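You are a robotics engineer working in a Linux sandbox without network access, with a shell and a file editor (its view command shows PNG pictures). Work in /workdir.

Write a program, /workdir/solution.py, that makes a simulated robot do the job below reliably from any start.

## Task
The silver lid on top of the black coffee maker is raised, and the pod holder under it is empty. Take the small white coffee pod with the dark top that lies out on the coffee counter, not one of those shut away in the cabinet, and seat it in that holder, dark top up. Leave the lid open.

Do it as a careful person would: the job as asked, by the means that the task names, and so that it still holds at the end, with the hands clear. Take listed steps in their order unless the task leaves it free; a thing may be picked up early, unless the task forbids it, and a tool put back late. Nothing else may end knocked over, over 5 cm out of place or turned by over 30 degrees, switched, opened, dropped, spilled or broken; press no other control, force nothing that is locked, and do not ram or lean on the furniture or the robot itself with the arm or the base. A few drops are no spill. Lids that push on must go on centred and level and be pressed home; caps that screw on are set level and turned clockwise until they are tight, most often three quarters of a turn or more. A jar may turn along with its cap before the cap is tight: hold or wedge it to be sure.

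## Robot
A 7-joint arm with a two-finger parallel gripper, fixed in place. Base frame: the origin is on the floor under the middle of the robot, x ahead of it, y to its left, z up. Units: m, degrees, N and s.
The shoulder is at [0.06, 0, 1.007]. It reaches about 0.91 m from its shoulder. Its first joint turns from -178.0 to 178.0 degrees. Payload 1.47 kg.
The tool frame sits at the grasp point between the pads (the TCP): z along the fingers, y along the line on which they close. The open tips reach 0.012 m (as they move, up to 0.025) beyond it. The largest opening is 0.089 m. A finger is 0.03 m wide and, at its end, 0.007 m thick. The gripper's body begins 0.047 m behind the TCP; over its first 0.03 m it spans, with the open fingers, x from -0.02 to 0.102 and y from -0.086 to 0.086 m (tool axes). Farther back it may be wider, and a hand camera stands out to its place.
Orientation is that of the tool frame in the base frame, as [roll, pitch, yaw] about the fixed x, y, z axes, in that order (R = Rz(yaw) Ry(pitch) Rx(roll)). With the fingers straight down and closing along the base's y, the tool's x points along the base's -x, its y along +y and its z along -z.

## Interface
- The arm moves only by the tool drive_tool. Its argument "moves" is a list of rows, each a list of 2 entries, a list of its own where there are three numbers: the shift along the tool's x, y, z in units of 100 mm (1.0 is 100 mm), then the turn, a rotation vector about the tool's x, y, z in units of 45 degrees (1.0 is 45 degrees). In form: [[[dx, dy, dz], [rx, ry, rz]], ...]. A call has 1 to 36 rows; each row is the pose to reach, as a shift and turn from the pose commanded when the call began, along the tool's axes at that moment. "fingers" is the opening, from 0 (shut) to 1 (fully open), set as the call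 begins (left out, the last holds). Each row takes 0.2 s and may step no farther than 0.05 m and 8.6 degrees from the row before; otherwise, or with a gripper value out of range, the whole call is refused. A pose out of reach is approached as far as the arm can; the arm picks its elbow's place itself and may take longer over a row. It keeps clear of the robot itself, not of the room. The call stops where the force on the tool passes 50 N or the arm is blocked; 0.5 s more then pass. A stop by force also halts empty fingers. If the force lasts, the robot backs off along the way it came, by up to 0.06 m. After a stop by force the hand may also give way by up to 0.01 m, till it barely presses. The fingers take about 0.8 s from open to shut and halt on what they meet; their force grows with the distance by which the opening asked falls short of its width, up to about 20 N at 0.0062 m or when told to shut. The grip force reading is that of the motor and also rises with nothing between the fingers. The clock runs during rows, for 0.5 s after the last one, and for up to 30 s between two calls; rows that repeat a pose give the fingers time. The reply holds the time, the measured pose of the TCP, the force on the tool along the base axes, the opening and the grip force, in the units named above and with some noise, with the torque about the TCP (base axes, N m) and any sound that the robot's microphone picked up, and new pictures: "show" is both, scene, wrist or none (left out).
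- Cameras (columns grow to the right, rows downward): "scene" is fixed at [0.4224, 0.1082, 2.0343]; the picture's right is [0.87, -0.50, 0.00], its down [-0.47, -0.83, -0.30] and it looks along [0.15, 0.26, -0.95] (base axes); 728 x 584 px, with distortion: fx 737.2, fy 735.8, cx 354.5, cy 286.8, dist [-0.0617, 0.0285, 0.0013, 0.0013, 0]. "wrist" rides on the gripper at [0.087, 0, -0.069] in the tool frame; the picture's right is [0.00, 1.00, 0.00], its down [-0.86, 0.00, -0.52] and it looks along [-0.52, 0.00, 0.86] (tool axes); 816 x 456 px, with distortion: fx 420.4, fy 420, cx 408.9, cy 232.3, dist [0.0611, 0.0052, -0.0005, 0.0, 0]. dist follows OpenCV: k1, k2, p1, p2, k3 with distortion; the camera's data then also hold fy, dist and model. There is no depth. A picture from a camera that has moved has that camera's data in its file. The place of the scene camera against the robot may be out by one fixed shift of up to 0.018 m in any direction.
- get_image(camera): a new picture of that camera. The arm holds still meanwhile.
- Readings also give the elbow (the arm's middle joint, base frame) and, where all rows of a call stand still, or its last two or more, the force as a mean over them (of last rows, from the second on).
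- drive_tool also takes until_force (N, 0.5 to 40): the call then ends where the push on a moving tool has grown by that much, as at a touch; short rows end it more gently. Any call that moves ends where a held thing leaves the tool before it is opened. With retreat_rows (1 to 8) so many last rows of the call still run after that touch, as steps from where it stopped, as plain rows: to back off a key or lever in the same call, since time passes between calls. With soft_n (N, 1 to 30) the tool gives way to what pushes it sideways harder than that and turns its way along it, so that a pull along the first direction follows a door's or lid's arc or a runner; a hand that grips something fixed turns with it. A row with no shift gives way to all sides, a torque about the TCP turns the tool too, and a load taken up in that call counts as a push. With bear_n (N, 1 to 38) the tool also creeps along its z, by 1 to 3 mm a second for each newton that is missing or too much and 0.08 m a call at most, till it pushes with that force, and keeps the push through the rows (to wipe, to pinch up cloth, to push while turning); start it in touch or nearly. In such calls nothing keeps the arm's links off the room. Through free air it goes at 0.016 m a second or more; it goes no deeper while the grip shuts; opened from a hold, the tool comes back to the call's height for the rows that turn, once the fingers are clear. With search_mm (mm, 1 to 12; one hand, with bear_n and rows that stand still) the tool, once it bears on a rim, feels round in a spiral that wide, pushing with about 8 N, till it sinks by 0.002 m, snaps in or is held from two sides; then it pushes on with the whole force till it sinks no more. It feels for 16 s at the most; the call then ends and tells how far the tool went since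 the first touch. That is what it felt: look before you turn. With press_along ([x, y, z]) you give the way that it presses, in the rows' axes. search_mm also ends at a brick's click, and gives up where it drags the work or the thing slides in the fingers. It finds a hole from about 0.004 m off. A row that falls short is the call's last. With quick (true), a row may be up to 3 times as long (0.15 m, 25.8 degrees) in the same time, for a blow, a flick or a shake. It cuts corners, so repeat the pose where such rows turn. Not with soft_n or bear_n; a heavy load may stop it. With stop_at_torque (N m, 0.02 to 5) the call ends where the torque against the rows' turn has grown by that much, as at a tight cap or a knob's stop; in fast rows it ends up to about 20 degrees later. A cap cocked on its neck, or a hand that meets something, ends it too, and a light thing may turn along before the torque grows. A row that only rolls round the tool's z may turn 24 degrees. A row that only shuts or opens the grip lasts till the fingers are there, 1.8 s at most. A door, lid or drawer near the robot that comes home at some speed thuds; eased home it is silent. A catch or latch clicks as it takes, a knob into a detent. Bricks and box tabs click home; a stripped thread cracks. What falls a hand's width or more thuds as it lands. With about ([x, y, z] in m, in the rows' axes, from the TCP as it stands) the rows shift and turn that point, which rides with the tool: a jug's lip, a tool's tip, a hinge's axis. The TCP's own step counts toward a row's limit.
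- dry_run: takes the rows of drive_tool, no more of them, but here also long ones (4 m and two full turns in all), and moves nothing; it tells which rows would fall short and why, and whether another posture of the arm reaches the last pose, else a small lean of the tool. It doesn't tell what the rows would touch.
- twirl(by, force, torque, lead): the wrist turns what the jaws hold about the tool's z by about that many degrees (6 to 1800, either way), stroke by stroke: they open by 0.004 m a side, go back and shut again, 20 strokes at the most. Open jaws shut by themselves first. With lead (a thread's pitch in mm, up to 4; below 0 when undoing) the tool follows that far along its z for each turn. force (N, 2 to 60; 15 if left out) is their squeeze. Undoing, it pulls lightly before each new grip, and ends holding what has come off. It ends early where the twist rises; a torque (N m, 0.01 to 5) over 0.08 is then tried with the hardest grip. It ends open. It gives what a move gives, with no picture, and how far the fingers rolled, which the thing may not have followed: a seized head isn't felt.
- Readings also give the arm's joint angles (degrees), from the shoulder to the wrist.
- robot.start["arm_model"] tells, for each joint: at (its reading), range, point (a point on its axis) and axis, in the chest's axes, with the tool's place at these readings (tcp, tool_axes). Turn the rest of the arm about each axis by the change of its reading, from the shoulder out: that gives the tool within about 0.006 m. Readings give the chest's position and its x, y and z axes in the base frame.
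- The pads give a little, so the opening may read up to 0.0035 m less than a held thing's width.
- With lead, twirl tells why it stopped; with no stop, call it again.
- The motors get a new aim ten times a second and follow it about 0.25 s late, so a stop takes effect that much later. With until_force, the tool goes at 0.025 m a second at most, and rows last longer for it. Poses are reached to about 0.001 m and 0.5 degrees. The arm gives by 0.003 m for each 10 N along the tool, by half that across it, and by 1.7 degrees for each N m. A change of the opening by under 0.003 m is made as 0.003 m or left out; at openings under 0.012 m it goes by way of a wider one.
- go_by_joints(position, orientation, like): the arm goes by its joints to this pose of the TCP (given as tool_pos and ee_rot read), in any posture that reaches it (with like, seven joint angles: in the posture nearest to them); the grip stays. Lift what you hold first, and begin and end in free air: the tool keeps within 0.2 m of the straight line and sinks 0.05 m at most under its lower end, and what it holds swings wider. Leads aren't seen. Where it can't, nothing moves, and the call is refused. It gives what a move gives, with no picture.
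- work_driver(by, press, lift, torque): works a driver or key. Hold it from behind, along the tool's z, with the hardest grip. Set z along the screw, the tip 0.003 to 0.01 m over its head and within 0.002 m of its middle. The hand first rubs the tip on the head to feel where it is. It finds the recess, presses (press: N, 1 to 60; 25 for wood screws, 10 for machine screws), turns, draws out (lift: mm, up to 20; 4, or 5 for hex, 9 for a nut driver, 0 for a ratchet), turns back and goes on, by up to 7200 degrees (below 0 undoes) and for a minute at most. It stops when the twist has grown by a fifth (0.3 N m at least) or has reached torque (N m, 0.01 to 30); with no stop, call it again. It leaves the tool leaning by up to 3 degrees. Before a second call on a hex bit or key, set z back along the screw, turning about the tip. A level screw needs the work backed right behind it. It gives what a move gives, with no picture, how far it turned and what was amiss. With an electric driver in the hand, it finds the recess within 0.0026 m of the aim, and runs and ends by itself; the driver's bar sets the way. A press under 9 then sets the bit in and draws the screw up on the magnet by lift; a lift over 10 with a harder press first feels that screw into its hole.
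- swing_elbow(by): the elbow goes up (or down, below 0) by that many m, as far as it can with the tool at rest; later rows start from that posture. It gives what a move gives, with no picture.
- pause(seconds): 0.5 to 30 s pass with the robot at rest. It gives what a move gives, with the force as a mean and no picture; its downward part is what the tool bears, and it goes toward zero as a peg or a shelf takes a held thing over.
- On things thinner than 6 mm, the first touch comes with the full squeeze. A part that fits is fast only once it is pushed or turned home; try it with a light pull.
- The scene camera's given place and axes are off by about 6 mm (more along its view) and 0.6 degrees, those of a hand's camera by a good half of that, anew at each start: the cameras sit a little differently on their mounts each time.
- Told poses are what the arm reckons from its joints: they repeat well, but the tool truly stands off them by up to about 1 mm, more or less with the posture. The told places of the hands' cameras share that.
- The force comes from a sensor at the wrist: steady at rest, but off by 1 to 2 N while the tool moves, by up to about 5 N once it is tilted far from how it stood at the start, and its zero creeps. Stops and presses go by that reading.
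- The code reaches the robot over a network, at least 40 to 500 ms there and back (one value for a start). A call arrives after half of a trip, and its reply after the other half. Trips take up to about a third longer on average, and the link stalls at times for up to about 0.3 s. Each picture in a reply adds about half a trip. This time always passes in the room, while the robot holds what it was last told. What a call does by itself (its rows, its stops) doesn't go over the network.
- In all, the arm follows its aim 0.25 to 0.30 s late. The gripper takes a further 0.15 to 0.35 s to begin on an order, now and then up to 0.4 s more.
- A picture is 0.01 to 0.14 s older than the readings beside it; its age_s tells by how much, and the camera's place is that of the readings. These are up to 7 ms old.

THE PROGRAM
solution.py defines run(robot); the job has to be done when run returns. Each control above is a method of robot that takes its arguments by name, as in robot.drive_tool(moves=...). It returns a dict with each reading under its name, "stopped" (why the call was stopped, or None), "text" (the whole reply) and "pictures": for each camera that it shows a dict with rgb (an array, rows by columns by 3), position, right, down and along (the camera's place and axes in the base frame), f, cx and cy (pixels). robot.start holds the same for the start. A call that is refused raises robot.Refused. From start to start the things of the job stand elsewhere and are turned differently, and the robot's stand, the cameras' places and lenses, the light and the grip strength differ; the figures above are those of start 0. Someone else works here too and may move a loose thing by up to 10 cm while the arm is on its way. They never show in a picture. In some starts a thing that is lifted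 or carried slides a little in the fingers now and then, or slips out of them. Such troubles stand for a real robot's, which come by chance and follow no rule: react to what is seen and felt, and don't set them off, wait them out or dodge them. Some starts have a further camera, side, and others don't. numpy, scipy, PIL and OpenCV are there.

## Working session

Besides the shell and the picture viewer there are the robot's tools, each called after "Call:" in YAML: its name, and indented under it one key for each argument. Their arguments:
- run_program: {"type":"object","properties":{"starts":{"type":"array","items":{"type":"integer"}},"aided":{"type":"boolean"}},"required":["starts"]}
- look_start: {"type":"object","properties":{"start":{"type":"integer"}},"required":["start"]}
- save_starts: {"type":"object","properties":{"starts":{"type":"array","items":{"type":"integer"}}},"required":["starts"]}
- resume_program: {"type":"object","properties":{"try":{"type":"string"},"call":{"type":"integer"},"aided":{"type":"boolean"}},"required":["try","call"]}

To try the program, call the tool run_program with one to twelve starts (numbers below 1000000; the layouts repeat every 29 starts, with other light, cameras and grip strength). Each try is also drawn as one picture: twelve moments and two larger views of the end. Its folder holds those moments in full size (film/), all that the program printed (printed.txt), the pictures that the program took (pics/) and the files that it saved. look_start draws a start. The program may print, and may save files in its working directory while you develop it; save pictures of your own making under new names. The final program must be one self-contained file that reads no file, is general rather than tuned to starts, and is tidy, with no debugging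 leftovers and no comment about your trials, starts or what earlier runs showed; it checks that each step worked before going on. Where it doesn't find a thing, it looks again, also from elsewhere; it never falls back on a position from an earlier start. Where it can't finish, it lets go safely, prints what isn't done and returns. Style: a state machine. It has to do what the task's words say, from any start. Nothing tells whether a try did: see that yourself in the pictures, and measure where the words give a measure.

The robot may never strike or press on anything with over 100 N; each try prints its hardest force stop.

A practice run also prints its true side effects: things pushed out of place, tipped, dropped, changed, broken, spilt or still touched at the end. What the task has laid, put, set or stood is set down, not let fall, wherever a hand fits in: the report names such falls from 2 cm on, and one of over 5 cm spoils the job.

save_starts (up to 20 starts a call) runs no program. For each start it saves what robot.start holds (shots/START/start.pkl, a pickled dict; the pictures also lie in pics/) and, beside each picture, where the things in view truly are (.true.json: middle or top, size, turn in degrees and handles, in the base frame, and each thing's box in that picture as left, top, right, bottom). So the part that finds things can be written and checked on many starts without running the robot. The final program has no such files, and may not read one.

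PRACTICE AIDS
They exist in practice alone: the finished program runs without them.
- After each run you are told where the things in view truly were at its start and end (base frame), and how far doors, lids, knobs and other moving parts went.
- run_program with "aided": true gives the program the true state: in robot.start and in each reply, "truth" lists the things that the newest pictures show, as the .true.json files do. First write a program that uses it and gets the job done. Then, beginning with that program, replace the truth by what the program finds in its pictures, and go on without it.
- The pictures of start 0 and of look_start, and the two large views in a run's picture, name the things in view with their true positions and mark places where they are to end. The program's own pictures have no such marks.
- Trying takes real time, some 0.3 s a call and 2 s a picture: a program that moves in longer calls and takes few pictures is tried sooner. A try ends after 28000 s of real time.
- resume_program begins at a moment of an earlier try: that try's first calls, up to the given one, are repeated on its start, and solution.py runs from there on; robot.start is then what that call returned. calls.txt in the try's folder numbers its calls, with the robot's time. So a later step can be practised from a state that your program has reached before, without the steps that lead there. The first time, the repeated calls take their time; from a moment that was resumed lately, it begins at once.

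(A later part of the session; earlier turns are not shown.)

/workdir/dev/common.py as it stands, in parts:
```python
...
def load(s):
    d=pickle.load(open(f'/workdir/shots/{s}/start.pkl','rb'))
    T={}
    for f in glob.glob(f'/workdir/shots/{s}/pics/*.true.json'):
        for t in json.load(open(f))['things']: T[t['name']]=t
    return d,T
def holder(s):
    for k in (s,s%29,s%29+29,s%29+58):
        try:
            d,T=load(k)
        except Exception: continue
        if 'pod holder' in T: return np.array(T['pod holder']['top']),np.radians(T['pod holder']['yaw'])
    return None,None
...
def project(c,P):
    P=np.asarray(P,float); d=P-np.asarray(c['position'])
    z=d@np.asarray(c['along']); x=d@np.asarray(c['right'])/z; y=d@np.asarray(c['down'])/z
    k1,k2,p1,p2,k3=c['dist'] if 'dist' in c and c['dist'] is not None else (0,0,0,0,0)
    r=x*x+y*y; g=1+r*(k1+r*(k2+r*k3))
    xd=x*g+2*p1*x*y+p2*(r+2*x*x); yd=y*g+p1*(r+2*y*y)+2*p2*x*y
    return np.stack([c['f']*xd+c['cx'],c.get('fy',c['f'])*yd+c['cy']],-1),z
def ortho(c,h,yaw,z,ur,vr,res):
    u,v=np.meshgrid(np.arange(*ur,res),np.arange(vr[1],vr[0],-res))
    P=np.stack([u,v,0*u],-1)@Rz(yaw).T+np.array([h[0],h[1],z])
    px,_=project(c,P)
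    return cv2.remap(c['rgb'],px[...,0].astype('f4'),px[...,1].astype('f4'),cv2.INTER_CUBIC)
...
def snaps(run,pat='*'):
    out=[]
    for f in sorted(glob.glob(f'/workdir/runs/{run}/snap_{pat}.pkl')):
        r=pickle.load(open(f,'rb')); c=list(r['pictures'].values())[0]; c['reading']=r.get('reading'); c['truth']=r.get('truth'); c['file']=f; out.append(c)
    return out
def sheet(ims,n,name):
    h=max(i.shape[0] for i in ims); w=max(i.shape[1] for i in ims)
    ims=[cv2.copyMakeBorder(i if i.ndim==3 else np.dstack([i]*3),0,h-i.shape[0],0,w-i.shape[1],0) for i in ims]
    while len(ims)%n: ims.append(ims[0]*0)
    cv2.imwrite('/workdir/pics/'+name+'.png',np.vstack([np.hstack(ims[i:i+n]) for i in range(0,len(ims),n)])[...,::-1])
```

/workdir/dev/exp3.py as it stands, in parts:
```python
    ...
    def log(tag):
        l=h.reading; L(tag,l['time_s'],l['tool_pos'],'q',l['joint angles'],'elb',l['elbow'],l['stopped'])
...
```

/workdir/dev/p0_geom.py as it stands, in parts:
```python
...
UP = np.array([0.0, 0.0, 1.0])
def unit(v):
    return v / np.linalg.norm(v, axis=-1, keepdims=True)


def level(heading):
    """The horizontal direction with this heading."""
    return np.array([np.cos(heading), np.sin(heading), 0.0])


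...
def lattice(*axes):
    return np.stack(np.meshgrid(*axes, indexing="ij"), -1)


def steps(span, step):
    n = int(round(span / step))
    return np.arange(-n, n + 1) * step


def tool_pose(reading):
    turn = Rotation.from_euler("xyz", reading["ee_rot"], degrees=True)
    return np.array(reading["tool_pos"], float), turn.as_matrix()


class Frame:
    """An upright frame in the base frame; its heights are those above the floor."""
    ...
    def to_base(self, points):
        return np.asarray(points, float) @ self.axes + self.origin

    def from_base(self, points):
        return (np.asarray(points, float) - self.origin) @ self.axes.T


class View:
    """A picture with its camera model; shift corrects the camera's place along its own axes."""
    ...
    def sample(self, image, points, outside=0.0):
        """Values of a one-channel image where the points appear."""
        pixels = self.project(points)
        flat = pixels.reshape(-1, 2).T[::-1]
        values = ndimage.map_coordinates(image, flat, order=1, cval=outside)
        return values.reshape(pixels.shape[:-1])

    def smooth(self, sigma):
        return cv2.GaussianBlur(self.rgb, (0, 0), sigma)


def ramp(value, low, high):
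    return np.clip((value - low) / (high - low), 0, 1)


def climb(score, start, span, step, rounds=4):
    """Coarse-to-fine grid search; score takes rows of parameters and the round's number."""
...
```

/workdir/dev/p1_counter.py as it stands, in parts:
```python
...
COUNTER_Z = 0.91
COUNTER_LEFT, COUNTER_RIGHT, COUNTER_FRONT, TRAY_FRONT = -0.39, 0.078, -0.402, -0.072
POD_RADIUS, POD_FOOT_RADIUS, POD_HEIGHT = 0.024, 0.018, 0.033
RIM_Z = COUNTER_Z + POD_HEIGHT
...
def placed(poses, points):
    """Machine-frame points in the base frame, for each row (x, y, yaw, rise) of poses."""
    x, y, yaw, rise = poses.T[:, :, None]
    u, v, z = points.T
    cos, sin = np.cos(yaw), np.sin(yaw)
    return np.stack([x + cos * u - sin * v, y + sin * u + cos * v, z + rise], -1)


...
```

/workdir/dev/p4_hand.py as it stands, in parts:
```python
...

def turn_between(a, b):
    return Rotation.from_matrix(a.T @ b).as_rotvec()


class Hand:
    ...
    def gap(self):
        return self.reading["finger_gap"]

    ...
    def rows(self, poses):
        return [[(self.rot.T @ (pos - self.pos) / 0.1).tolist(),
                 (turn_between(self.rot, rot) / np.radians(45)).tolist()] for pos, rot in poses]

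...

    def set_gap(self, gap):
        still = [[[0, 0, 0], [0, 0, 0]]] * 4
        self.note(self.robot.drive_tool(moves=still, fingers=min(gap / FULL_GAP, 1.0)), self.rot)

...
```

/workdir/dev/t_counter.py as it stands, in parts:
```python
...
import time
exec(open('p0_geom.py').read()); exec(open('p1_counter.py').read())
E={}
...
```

View /workdir/pics/t.png

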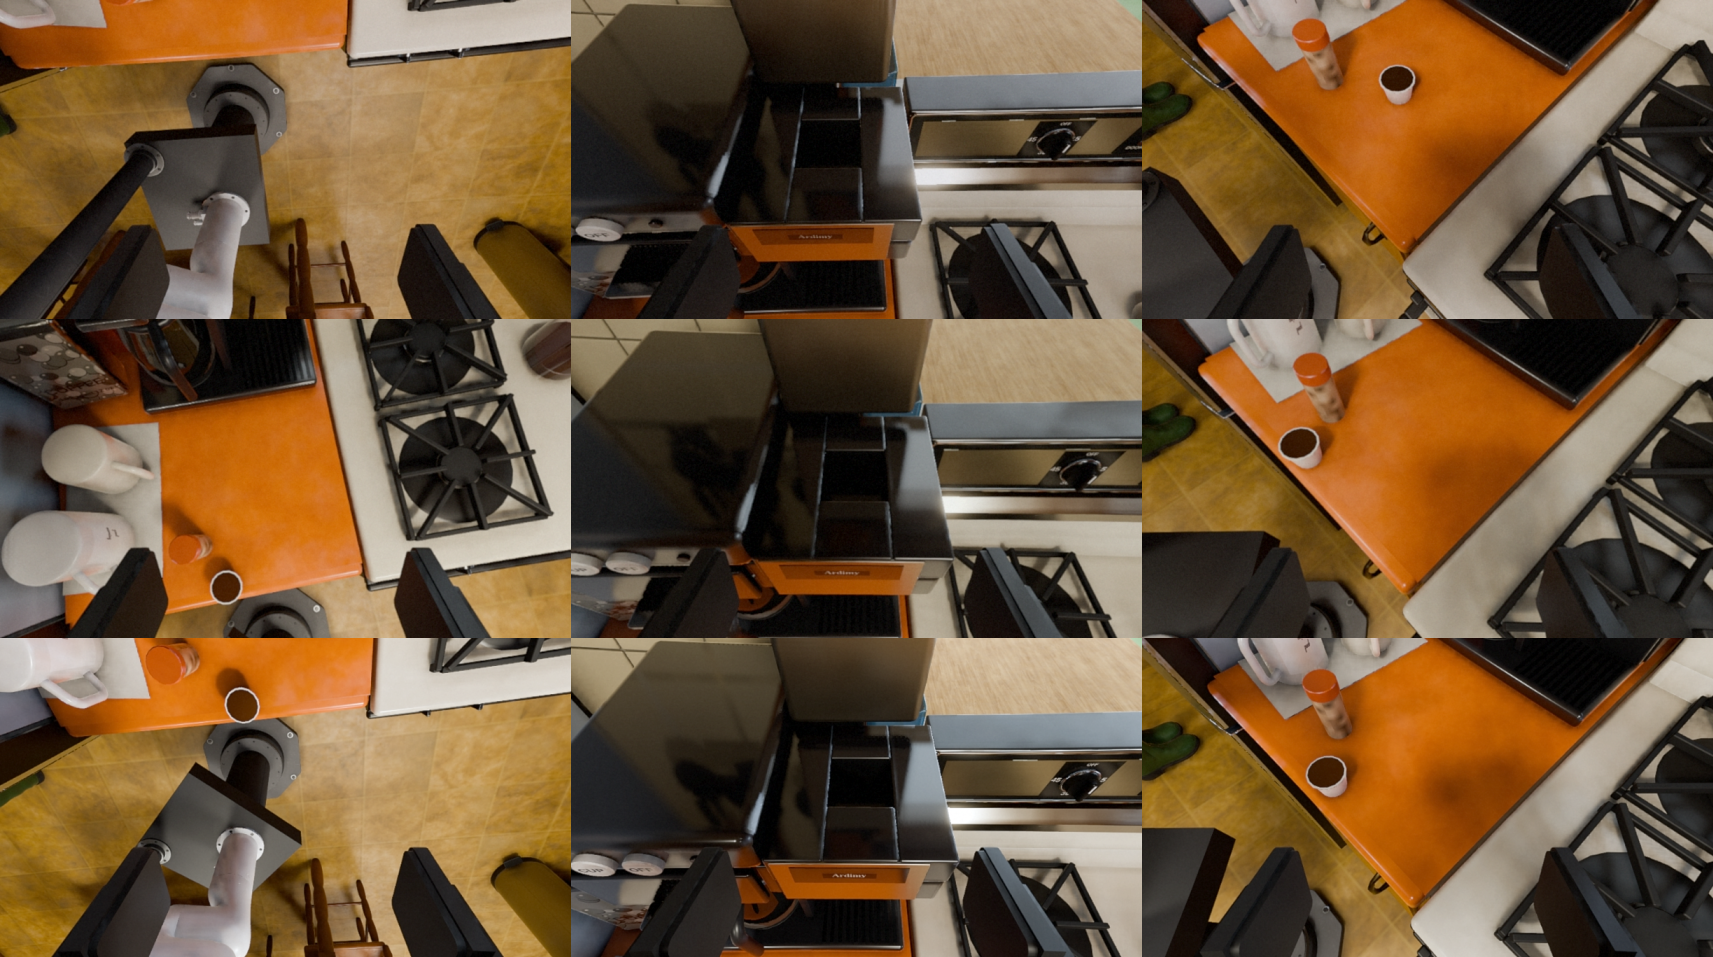

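```bash
cd /workdir/dev; cat > p2_fine.py <<'EOF'


def finger_outline(half_gap):
    """Points on the outline of the fully open fingers, and the way out of it, in tool axes."""
    edges = (((0.011, 0.0, 0.0113), (-0.011, 0.0, 0.0113), (0, -1, 0), 10),
             ((-0.0140, 0.0, 0.008), (-0.0140, 0.0, -0.010), (0, -1, 0), 8),
             ((0.0150, 0.0072, 0.009), (0.0150, 0.0072, -0.002), (0, 1, 0), 8),
             ((0.0150, 0.003, 0.0108), (0.0150, 0.006, 0.0108), (0, 0, 1), 5))
    points = np.vstack([np.linspace(a, b, n) for a, b, _, n in edges]) + [0, half_gap, 0]
    outward = np.vstack([np.tile(out, (n, 1)) for _, _, out, n in edges])
    return np.vstack([points, points * [1, -1, 1]]), np.vstack([outward, outward * [1, -1, 1]])


def calibrate_wrist(shots):
    """How far the wrist camera sits off its told place, from (picture, reading) pairs with open fingers."""
    prepared = []
    for picture, reading in shots:
        view, (pos, rot) = View(picture), tool_pose(reading)
        points, outward = finger_outline(reading["finger_gap"] / 2)
        images = [np.log(view.smooth(sigma).max(-1) + 12) for sigma in (2.5, 1.2)]
        prepared.append((view, images, points @ rot.T + pos, outward @ rot.T))

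    def score(shifts, round_):
        total = 0
        for view, images, points, outward in prepared:
            image, offset = (images[0], 0.001) if round_ == 0 else (images[1], 0.0005)
            moved = points - (shifts @ view.axes)[:, None]
            step = view.sample(image, moved + offset * outward) - view.sample(image, moved - offset * outward)
            total = total + np.tanh(np.maximum(step, -0.1) / 0.6).mean(-1)
        return total / len(prepared)

    return climb(score, [0, 0, 0], [0.0105, 0.012, 0.014], [0.0015, 0.0015, 0.002], rounds=5)


def fit_holder(views, guess, span):
    """Machine frame and deck height from the black square recess and the outline of the deck round it."""
    run = np.linspace(-0.021, 0.021, 8)
    rim, outward = [], []
    for out in np.array([(1, 0, 0), (-1, 0, 0), (0, 1, 0), (0, -1, 0)]):
        rim.append(HOLDER_HALF * out + np.outer(run, np.cross(UP, out)) + DECK_Z * UP)
        outward.append(np.tile(out, (len(run), 1)))
    rim, outward = np.vstack(rim), np.vstack(outward)
    border = np.vstack([np.linspace((DECK_RIGHT, -0.06, DECK_Z), (DECK_RIGHT, 0.05, DECK_Z), 12),
                        np.linspace((-0.05, DECK_FRONT, DECK_Z), (0.06, DECK_FRONT, DECK_Z), 12)])
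    across = np.repeat([(1, 0, 0), (0, -1, 0)], 12, axis=0)
    images = [[np.log(view.smooth(sigma).mean(-1) + 4) for sigma in (3.0, 1.8, 1.2)] for view in views]

    def score(poses, round_):
        offset = (0.004, 0.0025, 0.0015)[min(round_, 2)]
        total = 0
        for view, pyramid in zip(views, images):
            image = pyramid[min(round_, 2)]

            def contrast(points, way):
                beyond = view.sample(image, placed(poses, points + offset * way), np.nan)
                within = view.sample(image, placed(poses, points - offset * way), np.nan)
                return np.tanh(np.nan_to_num(beyond - within) / 0.8)

            total = total + contrast(rim, outward).mean(-1) + 0.3 * np.abs(contrast(border, across)).mean(-1)
        return total / len(views)

    pose, _ = climb(score, [*guess.origin[:2], guess.yaw, 0], [span, span, 0.06, 0], [0.003, 0.003, 0.02, 1], 2)
    pose, quality = climb(lambda poses, k: score(poses, k + 2), pose,
                          [0.004, 0.004, 0.02, 0.004 * (len(views) > 1)], [0.001, 0.001, 0.01, 0.001], 4)
    return Frame(*pose[:3]), DECK_Z + pose[3], quality


def ring(radius, count):
    angles = np.linspace(0, 2 * np.pi, count, endpoint=False)
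    return radius * np.stack([np.cos(angles), np.sin(angles), 0 * angles], -1)


def spot_top(view, frame, box, height, cell=0.001):
    """The place in a box of the frame that looks most like the pod's dark top in its white rim."""
    pad = 0.03
    u, v = (np.arange(low - pad, high + pad, cell) for low, high in (box[:2], box[2:]))
    points = frame.to_base(lattice(u, v, [height])[:, :, 0])
    rgb = view.smooth(0.6)
    pale = view.sample(rgb.min(-1), points)
    bright = view.sample(rgb.max(-1), points, outside=255.0)
    radius = np.linalg.norm(lattice(steps(pad, cell), steps(pad, cell)), axis=-1)

    def mean(image, kernel):
        return cv2.filter2D(np.float32(image), -1, np.float32(kernel / kernel.sum()))

    rim = cv2.dilate(ramp(pale, 25, 70), np.ones((3, 3)))
    score = mean(rim, np.abs(radius - 0.023) < 0.0008) * mean(ramp(bright, 110, 70) * ramp(pale, 45, 25), radius < 0.019)
    edge = int(pad / cell)
    score, points = score[edge:-edge, edge:-edge], points[edge:-edge, edge:-edge]
    best = np.unravel_index(np.argmax(score), score.shape)
    return points[best], float(score[best])


def fit_top(view, guess):
    """Centre and axis of the pod's top from the circle where the dark top meets the rim, or None."""
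    pale = np.log(view.smooth(0.8).min(-1) + 15)
    spokes = ring(1.0, 48)
    centre, lean = np.array(guess, float), np.zeros(2)

    def circle(centre, lean, radii):
        turn = Rotation.from_rotvec([*lean, 0])
        return centre + turn.apply(spokes)[:, None] * np.asarray(radii)[:, None]

    for reach in (0.007, 0.003, 0.0015):
        radii = TOP_RADIUS + steps(reach, 0.0001)
        inner, outer = (view.sample(pale, circle(centre, lean, radii + d), np.nan) for d in (-0.0005, 0.0005))
        rise = np.nan_to_num(outer - inner)
        strong = rise.max(1) > 0.2
        first = np.argmax(rise >= np.maximum(0.6 * rise.max(1), 0.2)[:, None], axis=1)
        ahead = np.arange(len(radii)) - first[:, None]
        peak = np.argmax(np.where((ahead >= 0) & (ahead < 12), rise, -1), axis=1)
        if strong.sum() < 20:
            return None
        found = circle(centre, lean, radii)[np.arange(len(spokes)), peak][strong]
        rays = unit(found - view.origin)

        def misfit(p):
            axis = Rotation.from_rotvec([*p[3:], 0]).apply(UP)
            hits = view.origin + rays * (((p[:3] - view.origin) @ axis) / (rays @ axis))[:, None]
            return np.r_[np.linalg.norm(hits - p[:3], axis=1) - TOP_RADIUS, 0.002 * p[3:]] * 1000

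        fit = optimize.least_squares(misfit, [*centre, *lean], loss="cauchy", f_scale=0.3, x_scale=[1, 1, 3, 50, 50])
        centre, lean = fit.x[:3], fit.x[3:]
    if np.sum(np.abs(fit.fun[:-2]) < 0.6) < 20:
        return None
    return centre, Rotation.from_rotvec([*lean, 0]).apply(UP)


def at_height(view, point, height):
    """The point moved along the line of sight to a known height."""
    ray = point - view.origin
    return view.origin + ray * (height - view.origin[2]) / ray[2]
EOF
python3 - <<'EOF'
s=open('p1_counter.py').read()
s=s.replace("RIM_Z =","TOP_RADIUS = 0.0215\nDECK_Z, DECK_RIGHT, DECK_FRONT, HOLDER_HALF = 1.235, 0.069, -0.074, 0.0265\nRIM_Z =")
open('p1_counter.py','w').write(s)
EOF
cat > t_fine.py <<'EOF'
from common import *
import time
for f in ('p0_geom','p1_counter','p2_fine'): exec(open(f+'.py').read())
np.set_printoptions(suppress=True,linewidth=200)
for run,s in (('006',1),('006',6),('006',17),('006',23),('004',0),('005',1)):
    d,T=load(s); h,y=holder(s); F0=Frame(h[0],h[1],y); a=snaps(f'{run}_start{s}','*wrist*')
    sh=[(d['pictures']['wrist'],d)]+[(c,c['reading']) for c in a if c['reading']['finger_gap']>.088]
    t=time.time(); shift,q=calibrate_wrist(sh[:3]); t=time.time()-t; shift2,q2=calibrate_wrist(sh)
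    print(run,s,'shift',(shift*1e3).round(1),round(q,2),(shift2*1e3).round(1),round(q2,2),round(t,2))
    hv=[View(c,shift2) for c in a if 'hole' in c['file']][:3]
    for vs in ([hv[:1],hv[1:2],hv[2:3],hv[:2],hv] if hv else []):
        t=time.time(); F,z,q=fit_holder(vs,Frame(h[0]+.011,h[1]-.013,y+.02),.03)
        print('   hole',len(vs),(F0.from_base(F.origin)[:2]*1e3).round(1),round(np.degrees(F.yaw-y),2),round(z,4),round(q,2),round(time.time()-t,2))
    for c in a:
        tp=[t for t in c['truth'] if t['name']=='coffee pod']
        if not tp or 'hole' in c['file']: continue
        tp=tp[0]; top=np.array(tp['centre'])+[0,0,.0165]; v=View(c,shift2); u=F0.from_base(top)
        box=(-.36,.15,-.42,-.08) if top[2]<.95 else (u[0]-.02,u[0]+.02,u[1]-.02,u[1]+.02)
        p,sc=spot_top(v,F0,box,top[2]); r=fit_top(v,p)
        print('   pod',c['file'][-9:-4],round(sc,2),((p-top)*1e3).round(),r and (((r[0]-top)@F0.axes.T*1e3).round(1),((at_height(v,r[0],top[2])-top)@F0.axes.T*1e3).round(1)[:2],np.degrees(np.arccos(r[1][2])).round(1)),tp['tilt'])
EOF
python3 t_fine.py
```

```text
006 1 shift [ 0.8 -1.5  3.5] 0.4 [ 3.1 -2.9 -1.4] 0.26 0.32
   hole 1 [-0.1  0.6] 0.0 1.235 1.1 0.08
   hole 1 [0.1 0.6] 0.72 1.235 1.11 0.09
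   hole 1 [0.9 0.9] -0.29 1.235 1.09 0.08
   hole 2 [0.  0.2] 0.43 1.2355 1.1 0.28
   hole 3 [ 0.4 -0.3] 0.07 1.2361 1.09 0.4
   pod _home 0.22 [ -48. -155.    0.] None 0
   pod ist_A 1.0 [-3.  0.  0.] (array([-13.1,   8.5, -14.9]), array([-2.3,  0.6]), np.float64(1.2)) 0
006 6 shift [ 1.9 -3.1  2.5] 0.51 [ 2.  -3.3  2.5] 0.37 0.28
   hole 1 [ 0.4 -2.7] 0.14 1.235 1.06 0.07
   hole 1 [ 0.4 -1.2] 0.07 1.235 1.05 0.07
   hole 1 [ 0.4 -0.4] -0.64 1.235 0.97 0.07
   hole 2 [1.  2.4] 0.0 1.2304 1.11 0.22
   hole 3 [0.9 1.8] 0.14 1.231 1.1 0.36
   pod _home 1.0 [-1. -2.  0.] (array([ -9. ,  -7.2, -39.9]), array([ 0. , -1.2]), np.float64(2.7)) 0
   pod ist_A 1.0 [-0. -1.  0.] (array([-14.9,   1.6, -18.5]), array([ 0.4, -0.3]), np.float64(1.6)) 0
006 17 shift [2.6 1.4 1.8] 0.49 [2.9 1.3 1.6] 0.34 0.28
   hole 1 [-1.   0.4] -0.14 1.235 1.15 0.07
   hole 1 [-1.1  1.2] 0.36 1.235 1.14 0.07
   hole 1 [0.3 0.8] 0.0 1.235 0.94 0.07
   hole 2 [-0.5  2.8] -0.21 1.2328 1.15 0.23
   hole 3 [-0.2  1.2] 0.5 1.2342 1.06 0.36
   pod _home 1.0 [0. 4. 0.] (array([ -7.5,  10.9, -28. ]), array([-1.6,  3.1]), np.float64(0.3)) 0
   pod ist_A 1.0 [-2.  4.  0.] (array([-15. ,  12.8, -13.7]), array([-3.8,  2.3]), np.float64(1.3)) 0
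006 23 shift [2.3 3.  0.4] 0.56 [2.3 2.9 0.4] 0.46 0.28
   hole 1 [ 1. -2.] 0.0 1.235 1.09 0.07
   hole 1 [ 0.9 -0.7] -1.07 1.235 1.11 0.07
   hole 1 [ 0.7 -0.4] -1.0 1.235 1.08 0.07
   hole 2 [1.6 2.3] -0.64 1.2313 1.14 0.25
   hole 3 [1.7 2.4] -0.29 1.2311 1.14 0.37
   pod _home 1.0 [ 1. -1.  0.] (array([ -1.9,  -5.3, -23.2]), array([ 2. , -0.2]), np.float64(1.5)) 1
   pod ist_A 1.0 [ 0. -2.  0.] (array([ -6.6,   1.3, -11.5]), array([ 1.7, -0.3]), np.float64(1.7)) 1
004 0 shift [ 0.7  3.9 -1.4] 0.53 [ 0.8  3.8 -1.5] 0.31 0.3
   hole 1 [-1.6 -1.1] -0.36 1.235 1.11 0.07
   hole 1 [-1.1 -0.1] 0.72 1.235 1.11 0.07
   hole 1 [-0.6  1.3] 0.72 1.235 0.97 0.07
   hole 2 [-0.3  2.9] 0.79 1.2313 1.14 0.22
   hole 3 [-0.1  2.4] 1.29 1.232 1.09 0.37
   pod _over 1.0 [-2.  3.  0.] (array([  1.9,   3.6, -24.5]), array([-2.8,  1.3]), np.float64(1.5)) 0
005 1 shift [ 1.2 -1.5  3.4] 0.67 [ 1.1 -1.7  2.8] 0.59 0.27
   pod above 0.99 [-1. -1.  0.] (array([-1.8,  0.3, -3.5]), array([-1.5, -0.6]), np.float64(1.0)) 0
   pod _near 0.78 [-1.  1.  0.] (array([-0.9, -0.1,  0.2]), array([-1. , -0.1]), np.float64(1.2)) 0
   pod st_at 0.64 [-1.  1.  0.] (array([-0.4,  0. ,  1.2]), array([-0.5,  0.3]), np.float64(1.8)) 0
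   pod _grip 0.39 [-1.  1.  0.] (array([-0.3,  0.2,  1. ]), array([-0.4,  0.5]), np.float64(2.6)) 0
   pod _lift 0.38 [-1.  1.  0.] (array([-0. , -0.3,  1.6]), array([-0.2,  0.2]), np.float64(1.9)) 0
   pod front 0.55 [0. 0. 0.] (array([-0.6, -0.6,  1.5]), array([-0.6, -0.1]), np.float64(1.5)) 0
   pod _over 0.37 [-1.  1.  0.] (array([-0.6,  0.1,  1.6]), array([-0.6,  0.6]), np.float64(1.6)) 1
   pod st_in 0.5 [0. 1. 0.] (array([-0.1,  0.5,  1.2]), array([-0.1,  0.8]), np.float64(5.2)) 4
   pod _open 0.22 [-6. 19.  0.] None 77
   pod _done 0.34 [19. 19.  0.] None 77
```

```bash
cd /workdir/dev; cat > p3_plan.py <<'EOF'

# The hand, in tool axes.
FULL_GAP, APPROACH_GAP, GRIP_GAP, RELEASE_GAP = 0.089, 0.070, 0.043, 0.057
CAMERA = np.array([0.087, 0.0, -0.069])
FINGER_CORNER = np.array([-0.0165, 0.0, 0.0225])  # the lowest corner of a slanting finger on the pod
GRIP_DEPTH = 0.014  # the pod's rim is held this far above that corner

FIXTURES = np.array([  # x range, y range, top
    (COUNTER_LEFT, COUNTER_RIGHT, COUNTER_FRONT, 0.3, COUNTER_Z),
    (COUNTER_RIGHT, 0.9, -0.47, 0.3, 0.92),  # stove
    (0.155, 0.9, -0.37, 0.3, 0.952),  # its grates
    (0.38, 0.9, -0.37, 0.3, 1.10),  # what stands on it
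    (-0.39, 0.075, -0.08, 0.3, 1.265),  # coffee maker
    (-0.19, -0.11, -0.108, 0.0, 1.21),  # handles of its carafe and filter drawer
    (-1.2, COUNTER_LEFT, -0.52, 0.3, 2.0)])  # fridge


def hand_rotation(heading, tilt):
    """Tool axes with the fingers pointing along heading, tilt below level, the camera on top."""
    ahead = level(heading)
    z = ahead * np.cos(tilt) - UP * np.sin(tilt)
    x = ahead * np.sin(tilt) + UP * np.cos(tilt)
    return np.stack([x, np.cross(z, x), z], 1)


def grip_point(tilt):
    """Where the middle of the pod's top is to sit in the tool: equally far from both edges of the pad."""
    return FINGER_CORNER + np.array([1, 0, -1]) * GRIP_DEPTH / (np.cos(tilt) + np.sin(tilt))


def hand_balls():
    """Balls (x, y, z, radius) that cover the half-open hand and the wrist, however it is turned."""
    y = APPROACH_GAP / 2
    side = np.array([(0.008, y + 0.003, 0.011, 0.009), (-0.008, y + 0.003, 0.011, 0.009),
                     (0.008, y + 0.004, -0.006, 0.010), (-0.008, y + 0.004, -0.006, 0.010),
                     (0.007, y + 0.012, -0.025, 0.012), (-0.007, y + 0.012, -0.025, 0.012),
                     (0, y + 0.022, -0.043, 0.016), (0, 0.070, -0.066, 0.015),
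                     (0, 0.030, -0.075, 0.028), (0, 0.022, -0.115, 0.037)])
    middle = np.array([(-0.038, 0, -0.103, 0.027), (*CAMERA, 0.025),
                       (0, 0, -0.155, 0.045), (0, 0, -0.20, 0.047), (0, 0, -0.245, 0.047)])
    wrist = np.c_[ring(0.076, 10) + [0, 0, -0.247], np.full(10, 0.048)]
    return np.vstack([side, side * [1, -1, 1, 1], middle, wrist])


def pod_surface():
    """Points round the pod's rim and foot, from the middle of its top, with its axis along z."""
    return np.vstack([ring(POD_RADIUS, 24), ring(POD_FOOT_RADIUS, 24) - POD_HEIGHT * UP])


class Clutter:
    """Room round the counter: the fixtures, and all that hides the laminate in a view, taken as tall."""

    CELL, TALL = 0.003, COUNTER_Z + 0.13

    def __init__(self, view, frame, pod_points):
        self.frame, self.balls = frame, hand_balls()
        self.corner = np.array([COUNTER_LEFT, COUNTER_FRONT + 0.012])
        u = np.arange(self.corner[0], COUNTER_RIGHT - 0.01, self.CELL)
        v = np.arange(self.corner[1], TRAY_FRONT - 0.01, self.CELL)
        r, g, b = np.moveaxis(view.smooth(1.0), -1, 0)
        bare = np.uint8((g - b < 0.52 * (r - b)) & (r - b > 0.76 * r) & (r > 35))
        outline = cv2.convexHull(np.int32(view.project(pod_points)))
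        cv2.fillConvexPoly(bare, outline, 1)
        cv2.polylines(bare, [outline], True, 1, 9)
        taken = view.sample(np.float32(bare), frame.to_base(lattice(u, v, [COUNTER_Z])[:, :, 0])) < 0.5
        taken = ndimage.binary_opening(ndimage.binary_closing(np.pad(taken, 2), iterations=2), np.ones((3, 3)))
        self.distance = ndimage.distance_transform_edt(~np.pad(taken, 58)) * self.CELL
        self.corner -= 60 * self.CELL

    def free_round(self, points):
        """Level distance from machine-frame points to the nearest loose thing."""
        cells = ((points[:, :2] - self.corner) / self.CELL).T
        return ndimage.map_coordinates(self.distance, cells, order=1, mode="nearest")

    def clearance(self, pos, rot):
        """The least room round the hand at a pose; the bare counter counts only where it is very near."""
        points, radii = self.frame.from_base(self.balls[:, :3] @ rot.T + pos), self.balls[:, 3]
        x, y, z = points.T[:, :, None]
        x0, x1, y0, y1, top = FIXTURES.T
        apart = np.maximum([np.maximum(x0 - x, x - x1), np.maximum(y0 - y, y - y1), z - top], 0)
        fixed = np.linalg.norm(apart, axis=0) - radii[:, None]
        fixed[:, :2] *= 2
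        loose = np.hypot(self.free_round(points), np.maximum(points[:, 2] - self.TALL, 0)) - radii
        return min(fixed.min(), loose.min())


class Grasp:
    """A way to the pod: the hand comes down at a slant, so that the camera keeps the pod in view."""

    HIGH, LOW = 0.16, 0.045

    def __init__(self, top, heading, tilt):
        self.top, self.heading, self.tilt = top, heading, tilt
        self.rot = hand_rotation(heading, tilt)

    def pose(self, height=0.0):
        slant = 0.45 * np.cos(min(1.5 * self.tilt, np.pi / 2))
        return self.top - self.rot @ grip_point(self.tilt) + height * (UP - slant * level(self.heading)), self.rot

    def clearance(self, clutter):
        return min(clutter.clearance(*self.pose(height)) for height in (0.0, 0.04, 0.08, self.HIGH))


def rank_grasps(top, tilts, clutter, shoulder):
    """Grasps with room for the hand, the best first."""
    bearing = np.arctan2(*(top - shoulder)[1::-1])
    ranked = []
    for tilt, swing in itertools.product(tilts, np.radians(np.arange(-90, 121, 7.5))):
        grasp = Grasp(top, bearing + swing, tilt)
        room = grasp.clearance(clutter)
        wrist = grasp.pose()[0] - 0.25 * grasp.rot[:, 2]
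        cramped = max(0.30 - np.linalg.norm((wrist - shoulder)[:2]), 0)
        if room > 0.006:
            ranked.append((min(room, 0.03) + 0.015 * tilt - 0.004 * swing ** 2 - 0.08 * cramped, grasp))
    return [grasp for _, grasp in sorted(ranked, key=lambda entry: -entry[0])]
EOF
python3 - <<'EOF'
s=open('p4_hand.py').read()
s="\n\n"+s[s.index("def turn_between"):]
s=s.replace('''    def set_gap(''','''    def reaches(self, *waypoints):
        return "would fall short" not in self.robot.dry_run(moves=self.rows(waypoints))["text"]

    def set_gap(''')
open('p4_hand.py','w').write(s)
EOF
cat > t_clutter.py <<'EOF'
from common import *
import time
for f in ('p0_geom','p1_counter','p2_fine','p3_plan'): exec(open(f+'.py').read())
ims=[]
for s,tm in ((1,19),(6,36),(17,36),(23,25)):
    d,T=load(s); h,y=holder(s); F=Frame(h[0],h[1],y); a=snaps(f'006_start{s}','*wrist*')
    shift,q=calibrate_wrist([(d['pictures']['wrist'],d)]+[(c,c['reading']) for c in (a[0],a[4])])
    v=View(a[4],shift); p,sc=spot_top(v,F,(-.39,.16,-.42,-.07),RIM_Z); top=at_height(v,fit_top(v,p)[0],RIM_Z)
    C=Clutter(v,F,top+pod_surface()); t=time.time()
    G=rank_grasps(top,np.radians(np.arange(tm,15,-3)),C,np.array([.06,0,1.007]))
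    print(s,len(G),time.time()-t,[(round(np.degrees(g.heading-F.inward)),round(np.degrees(g.tilt)),round(g.clearance(C),3)) for g in G[:4]])
    ur,vr=(-.42,.3),(-.62,0); im=ortho(a[4],h,y,.91,ur,vr,.0015)
    uu,vv=np.meshgrid(np.arange(*ur,.0015),np.arange(vr[1],vr[0],-.0015))
    m=C.free_round(np.c_[uu.ravel(),vv.ravel()]).reshape(uu.shape)<.001; im[m,2]=255
    pos,rot=G[0].pose()
    for b in C.balls:
        q=F.from_base(pos+rot@b[:3]); cv2.circle(im,(int((q[0]-ur[0])/.0015),int((vr[1]-q[1])/.0015)),int(b[3]/.0015),(0,255,0),1)
    ims.append(im)
sheet(ims,4,'t')
EOF
python3 t_clutter.py
```

```text
1 5 0.01849079132080078 [(19, 19, np.float64(0.022)), (11, 19, np.float64(0.014)), (26, 19, np.float64(0.013)), (11, 16, np.float64(0.012))]
6 131 0.06167173385620117 [(64, 36, np.float64(0.03)), (56, 36, np.float64(0.035)), (64, 33, np.float64(0.031)), (56, 33, np.float64(0.036))]
17 49 0.05612897872924805 [(24, 36, np.float64(0.027)), (31, 36, np.float64(0.027)), (31, 33, np.float64(0.028)), (31, 30, np.float64(0.028))]
23 57 0.032442331314086914 [(30, 25, np.float64(0.045)), (30, 22, np.float64(0.044)), (37, 25, np.float64(0.045)), (22, 25, np.float64(0.045))]
```

View /workdir/pics/t.png

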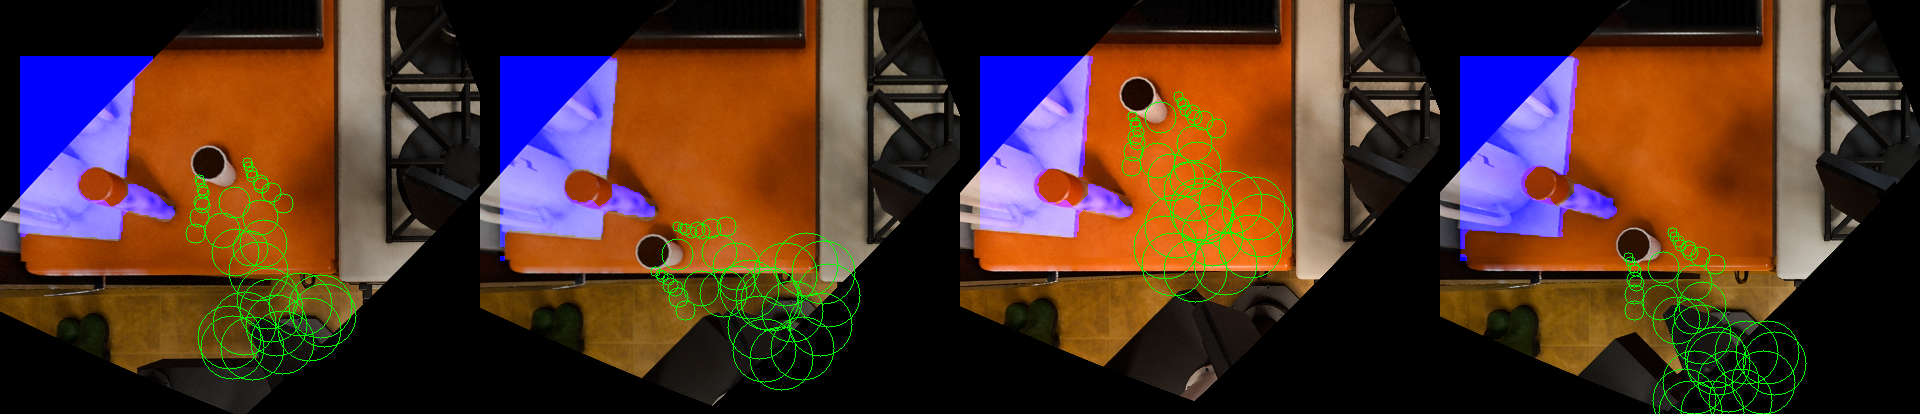

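```bash
cd /workdir/dev && ls -la && cat p0_geom.py p1_counter.py
```

```text
total 84
drwxr-xr-x 2 agent agent 4096 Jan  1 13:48 .
drwxr-xr-x 7 agent agent 4096 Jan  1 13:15 ..
-rw-r--r-- 1 agent agent 2575 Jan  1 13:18 common.py
-rw-r--r-- 1 agent agent  856 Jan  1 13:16 exp1.py
-rw-r--r-- 1 agent agent 2573 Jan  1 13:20 exp2.py
-rw-r--r-- 1 agent agent 1646 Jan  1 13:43 exp3.py
-rw-r--r-- 1 agent agent 2128 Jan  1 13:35 fingers.py
-rw-r--r-- 1 agent agent  988 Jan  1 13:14 kin.py
-rw-r--r-- 1 agent agent 2032 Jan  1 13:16 lib0.py
-rw-r--r-- 1 agent agent 3758 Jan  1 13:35 p0_geom.py
-rw-r--r-- 1 agent agent 4491 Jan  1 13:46 p1_counter.py
-rw-r--r-- 1 agent agent 6667 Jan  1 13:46 p2_fine.py
-rw-r--r-- 1 agent agent 5766 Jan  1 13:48 p3_plan.py
-rw-r--r-- 1 agent agent 2455 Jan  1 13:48 p4_hand.py
-rw-r--r-- 1 agent agent 1175 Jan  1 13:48 t_clutter.py
-rw-r--r-- 1 agent agent 1194 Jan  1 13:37 t_col.py
-rw-r--r-- 1 agent agent  813 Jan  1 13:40 t_counter.py
-rw-r--r-- 1 agent agent 1584 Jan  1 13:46 t_fine.py
import itertools

import cv2
import numpy as np
from scipy import ndimage, optimize
from scipy.spatial.transform import Rotation

UP = np.array([0.0, 0.0, 1.0])

def unit(v):
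    return v / np.linalg.norm(v, axis=-1, keepdims=True)


def level(heading):
    """The horizontal direction with this heading."""
    return np.array([np.cos(heading), np.sin(heading), 0.0])


def wrap(angle):
    return (angle + np.pi) % (2 * np.pi) - np.pi


def lattice(*axes):
    return np.stack(np.meshgrid(*axes, indexing="ij"), -1)


def steps(span, step):
    n = int(round(span / step))
    return np.arange(-n, n + 1) * step


def tool_pose(reading):
    turn = Rotation.from_euler("xyz", reading["ee_rot"], degrees=True)
    return np.array(reading["tool_pos"], float), turn.as_matrix()


class Frame:
    """An upright frame in the base frame; its heights are those above the floor."""

    def __init__(self, x, y, yaw):
        self.origin = np.array([x, y, 0.0])
        self.yaw = yaw
        self.inward = yaw + np.pi / 2
        self.axes = np.stack([level(yaw), level(self.inward), UP])

    def to_base(self, points):
        return np.asarray(points, float) @ self.axes + self.origin

    def from_base(self, points):
        return (np.asarray(points, float) - self.origin) @ self.axes.T


class View:
    """A picture with its camera model; shift corrects the camera's place along its own axes."""

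    def __init__(self, picture, shift=(0.0, 0.0, 0.0)):
        self.rgb = np.asarray(picture["rgb"], np.float32)
        self.axes = unit(np.array([picture[k] for k in ("right", "down", "along")], float))
        self.origin = np.array(picture["position"], float) + np.asarray(shift) @ self.axes
        self.focal = np.array([picture["f"], picture.get("fy") or picture["f"]])
        self.centre = np.array([picture["cx"], picture["cy"]])
        self.dist = np.zeros(5) if picture.get("dist") is None else np.array(picture["dist"], float)

    def project(self, points):
        """Pixels of base-frame points; those behind the camera land far outside."""
        local = (points - self.origin) @ self.axes.T
        depth = np.maximum(local[..., 2], 1e-3)
        x, y = local[..., 0] / depth, local[..., 1] / depth
        r2 = np.minimum(x * x + y * y, 4.0)
        k1, k2, p1, p2, k3 = self.dist
        gain = 1 + r2 * (k1 + r2 * (k2 + r2 * k3))
        bent = np.stack([x * gain + 2 * p1 * x * y + p2 * (r2 + 2 * x * x),
                         y * gain + 2 * p2 * x * y + p1 * (r2 + 2 * y * y)], -1)
        return np.where(local[..., 2:] > 1e-3, bent * self.focal + self.centre, -1e4)

    def shows(self, points):
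        pixels = self.project(points)
        rows, cols = self.rgb.shape[:2]
        return np.all((pixels >= 1) & (pixels <= [cols - 2, rows - 2]), axis=-1)

    def sample(self, image, points, outside=0.0):
        """Values of a one-channel image where the points appear."""
        pixels = self.project(points)
        flat = pixels.reshape(-1, 2).T[::-1]
        values = ndimage.map_coordinates(image, flat, order=1, cval=outside)
        return values.reshape(pixels.shape[:-1])

    def smooth(self, sigma):
        return cv2.GaussianBlur(self.rgb, (0, 0), sigma)


def ramp(value, low, high):
    return np.clip((value - low) / (high - low), 0, 1)


def climb(score, start, span, step, rounds=4):
    """Coarse-to-fine grid search; score takes rows of parameters and the round's number."""
    best, span, step = (np.array(v, float) for v in (start, span, step))
    for k in range(rounds):
        grid = best + lattice(*map(steps, span, step)).reshape(-1, len(best))
        values = score(grid, k)
        best, span, step = grid[np.argmax(values)], step * (span > 0), step / 2
    return best, float(values.max())

# The furniture, in the machine's frame: origin under the holder, x to the right, y to the back.
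COUNTER_Z = 0.91
COUNTER_LEFT, COUNTER_RIGHT, COUNTER_FRONT, TRAY_FRONT = -0.39, 0.078, -0.402, -0.072
POD_RADIUS, POD_FOOT_RADIUS, POD_HEIGHT = 0.024, 0.018, 0.033
TOP_RADIUS = 0.0215
DECK_Z, DECK_RIGHT, DECK_FRONT, HOLDER_HALF = 1.235, 0.069, -0.074, 0.0265
RIM_Z = COUNTER_Z + POD_HEIGHT


def orange(rgb):
    """How much each pixel looks like the counter's laminate, from 0 to 1."""
    r, g, b = np.moveaxis(rgb, -1, 0)
    hue = (g - b) / np.maximum(r - b, 1)
    chroma = (r - b) / np.maximum(r, 1)
    return ramp(hue, 0.54, 0.47) * ramp(chroma, 0.55, 0.75) * ramp(r, 60, 130)


def white(rgb):
    """How much each pixel looks like white enamel or plastic, from 0 to 1."""
    high, low = rgb.max(-1), rgb.min(-1)
    return ramp(low / np.maximum(high, 1), 0.50, 0.68) * ramp(high, 70, 120)


def black(rgb):
    return ramp(rgb.max(-1), 70, 40)


def placed(poses, points):
    """Machine-frame points in the base frame, for each row (x, y, yaw, rise) of poses."""
    x, y, yaw, rise = poses.T[:, :, None]
    u, v, z = points.T
    cos, sin = np.cos(yaw), np.sin(yaw)
    return np.stack([x + cos * u - sin * v, y + sin * u + cos * v, z + rise], -1)


def search_counter(views):
    """Rough machine frame from the pattern of orange counter, white stove and black drip tray."""
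    cell, reach, margin = 0.01, 1.5, 50
    axis = steps(reach, cell)
    inner = axis[margin:-margin]
    points = lattice(axis, axis, [COUNTER_Z])[:, :, 0]
    maps = np.zeros((3,) + points.shape[:2], np.float32)
    for view in views:
        rgb = view.smooth(1.5)
        for layer, colour in zip(maps, (orange, white, black)):
            layer += view.sample(colour(rgb) - 0.3, points) / len(views)
    pattern = (  # colour, weight, x range, y range
        (0, 2.0, -0.21, 0.08, -0.40, -0.08), (0, 0.4, -0.38, -0.20, -0.40, -0.37),
        (0, -0.7, -0.38, 0.10, -0.45, -0.41), (0, -0.7, 0.08, 0.14, -0.40, -0.08),
        (0, -0.4, -0.22, 0.06, -0.07, -0.03), (1, 0.5, 0.09, 0.15, -0.40, -0.08),
        (2, 0.5, -0.22, 0.06, -0.07, -0.01), (2, 0.3, 0.20, 0.33, -0.32, -0.20))
    best = (-np.inf,)
    for yaw in np.radians(np.arange(0, 360, 4.0)):
        cells = np.float32((Frame(0, 0, yaw).to_base(points)[..., :2] + reach) / cell)
        sums = [cv2.integral(cv2.remap(m, cells[..., 1], cells[..., 0], cv2.INTER_LINEAR)) for m in maps]
        score = np.where(inner > -COUNTER_FRONT, 0.0, -np.inf)  # the robot stands before the counter
        for colour, weight, *box in pattern:
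            edges = np.round(np.array(box) / cell).astype(int)
            x0, x1, y0, y1 = (slice(margin + k, margin + k + len(inner)) for k in edges)
            total = sums[colour][x1, y1] - sums[colour][x0, y1] - sums[colour][x1, y0] + sums[colour][x0, y0]
            score = score + weight * total / ((edges[1] - edges[0]) * (edges[3] - edges[2]))
        i, j = np.unravel_index(np.argmax(score), score.shape)
        best = max(best, (score[i, j], yaw, inner[i], inner[j]))
    score, yaw, x, y = best
    return Frame(*Frame(0, 0, yaw).to_base([x, y, 0])[:2], wrap(yaw)), score


def fit_counter(view, guess):
    """Machine frame from the counter's edges at the stove, the front and the drip tray."""
    edges = (((COUNTER_RIGHT, -0.38), (COUNTER_RIGHT, -0.09), (1, 0), 24),
             ((-0.22, COUNTER_FRONT), (0.06, COUNTER_FRONT), (0, -1), 12),
             ((-0.20, TRAY_FRONT), (0.05, TRAY_FRONT), (0, 1), 12))
    points = np.vstack([np.linspace((*a, COUNTER_Z), (*b, COUNTER_Z), n) for a, b, _, n in edges])
    outward = np.vstack([np.tile((*out, 0), (n, 1)) for _, _, out, n in edges])
    image = cv2.GaussianBlur(orange(view.smooth(1.0)), (0, 0), 1.5)

    def score(poses, round_):
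        offset = outward * 0.008 / 1.4 ** round_
        inside = view.sample(image, placed(poses, points - offset))
        outside = view.sample(image, placed(poses, points + offset), outside=1.0)
        return (inside * (1 - outside)).mean(-1)

    pose, quality = climb(score, [*guess.origin[:2], guess.yaw, 0], [0.07, 0.06, 0.2, 0], [0.006, 0.006, 0.02, 1])
    return Frame(*pose[:3]), quality


def find_counter(views):
    """The machine's frame as the counter gives it, or None."""
    guess, likeness = search_counter(views)
    frame, quality = max((fit_counter(view, guess) for view in views), key=lambda fit: fit[1])
    return frame if likeness > 1.4 and quality > 0.2 else None
```

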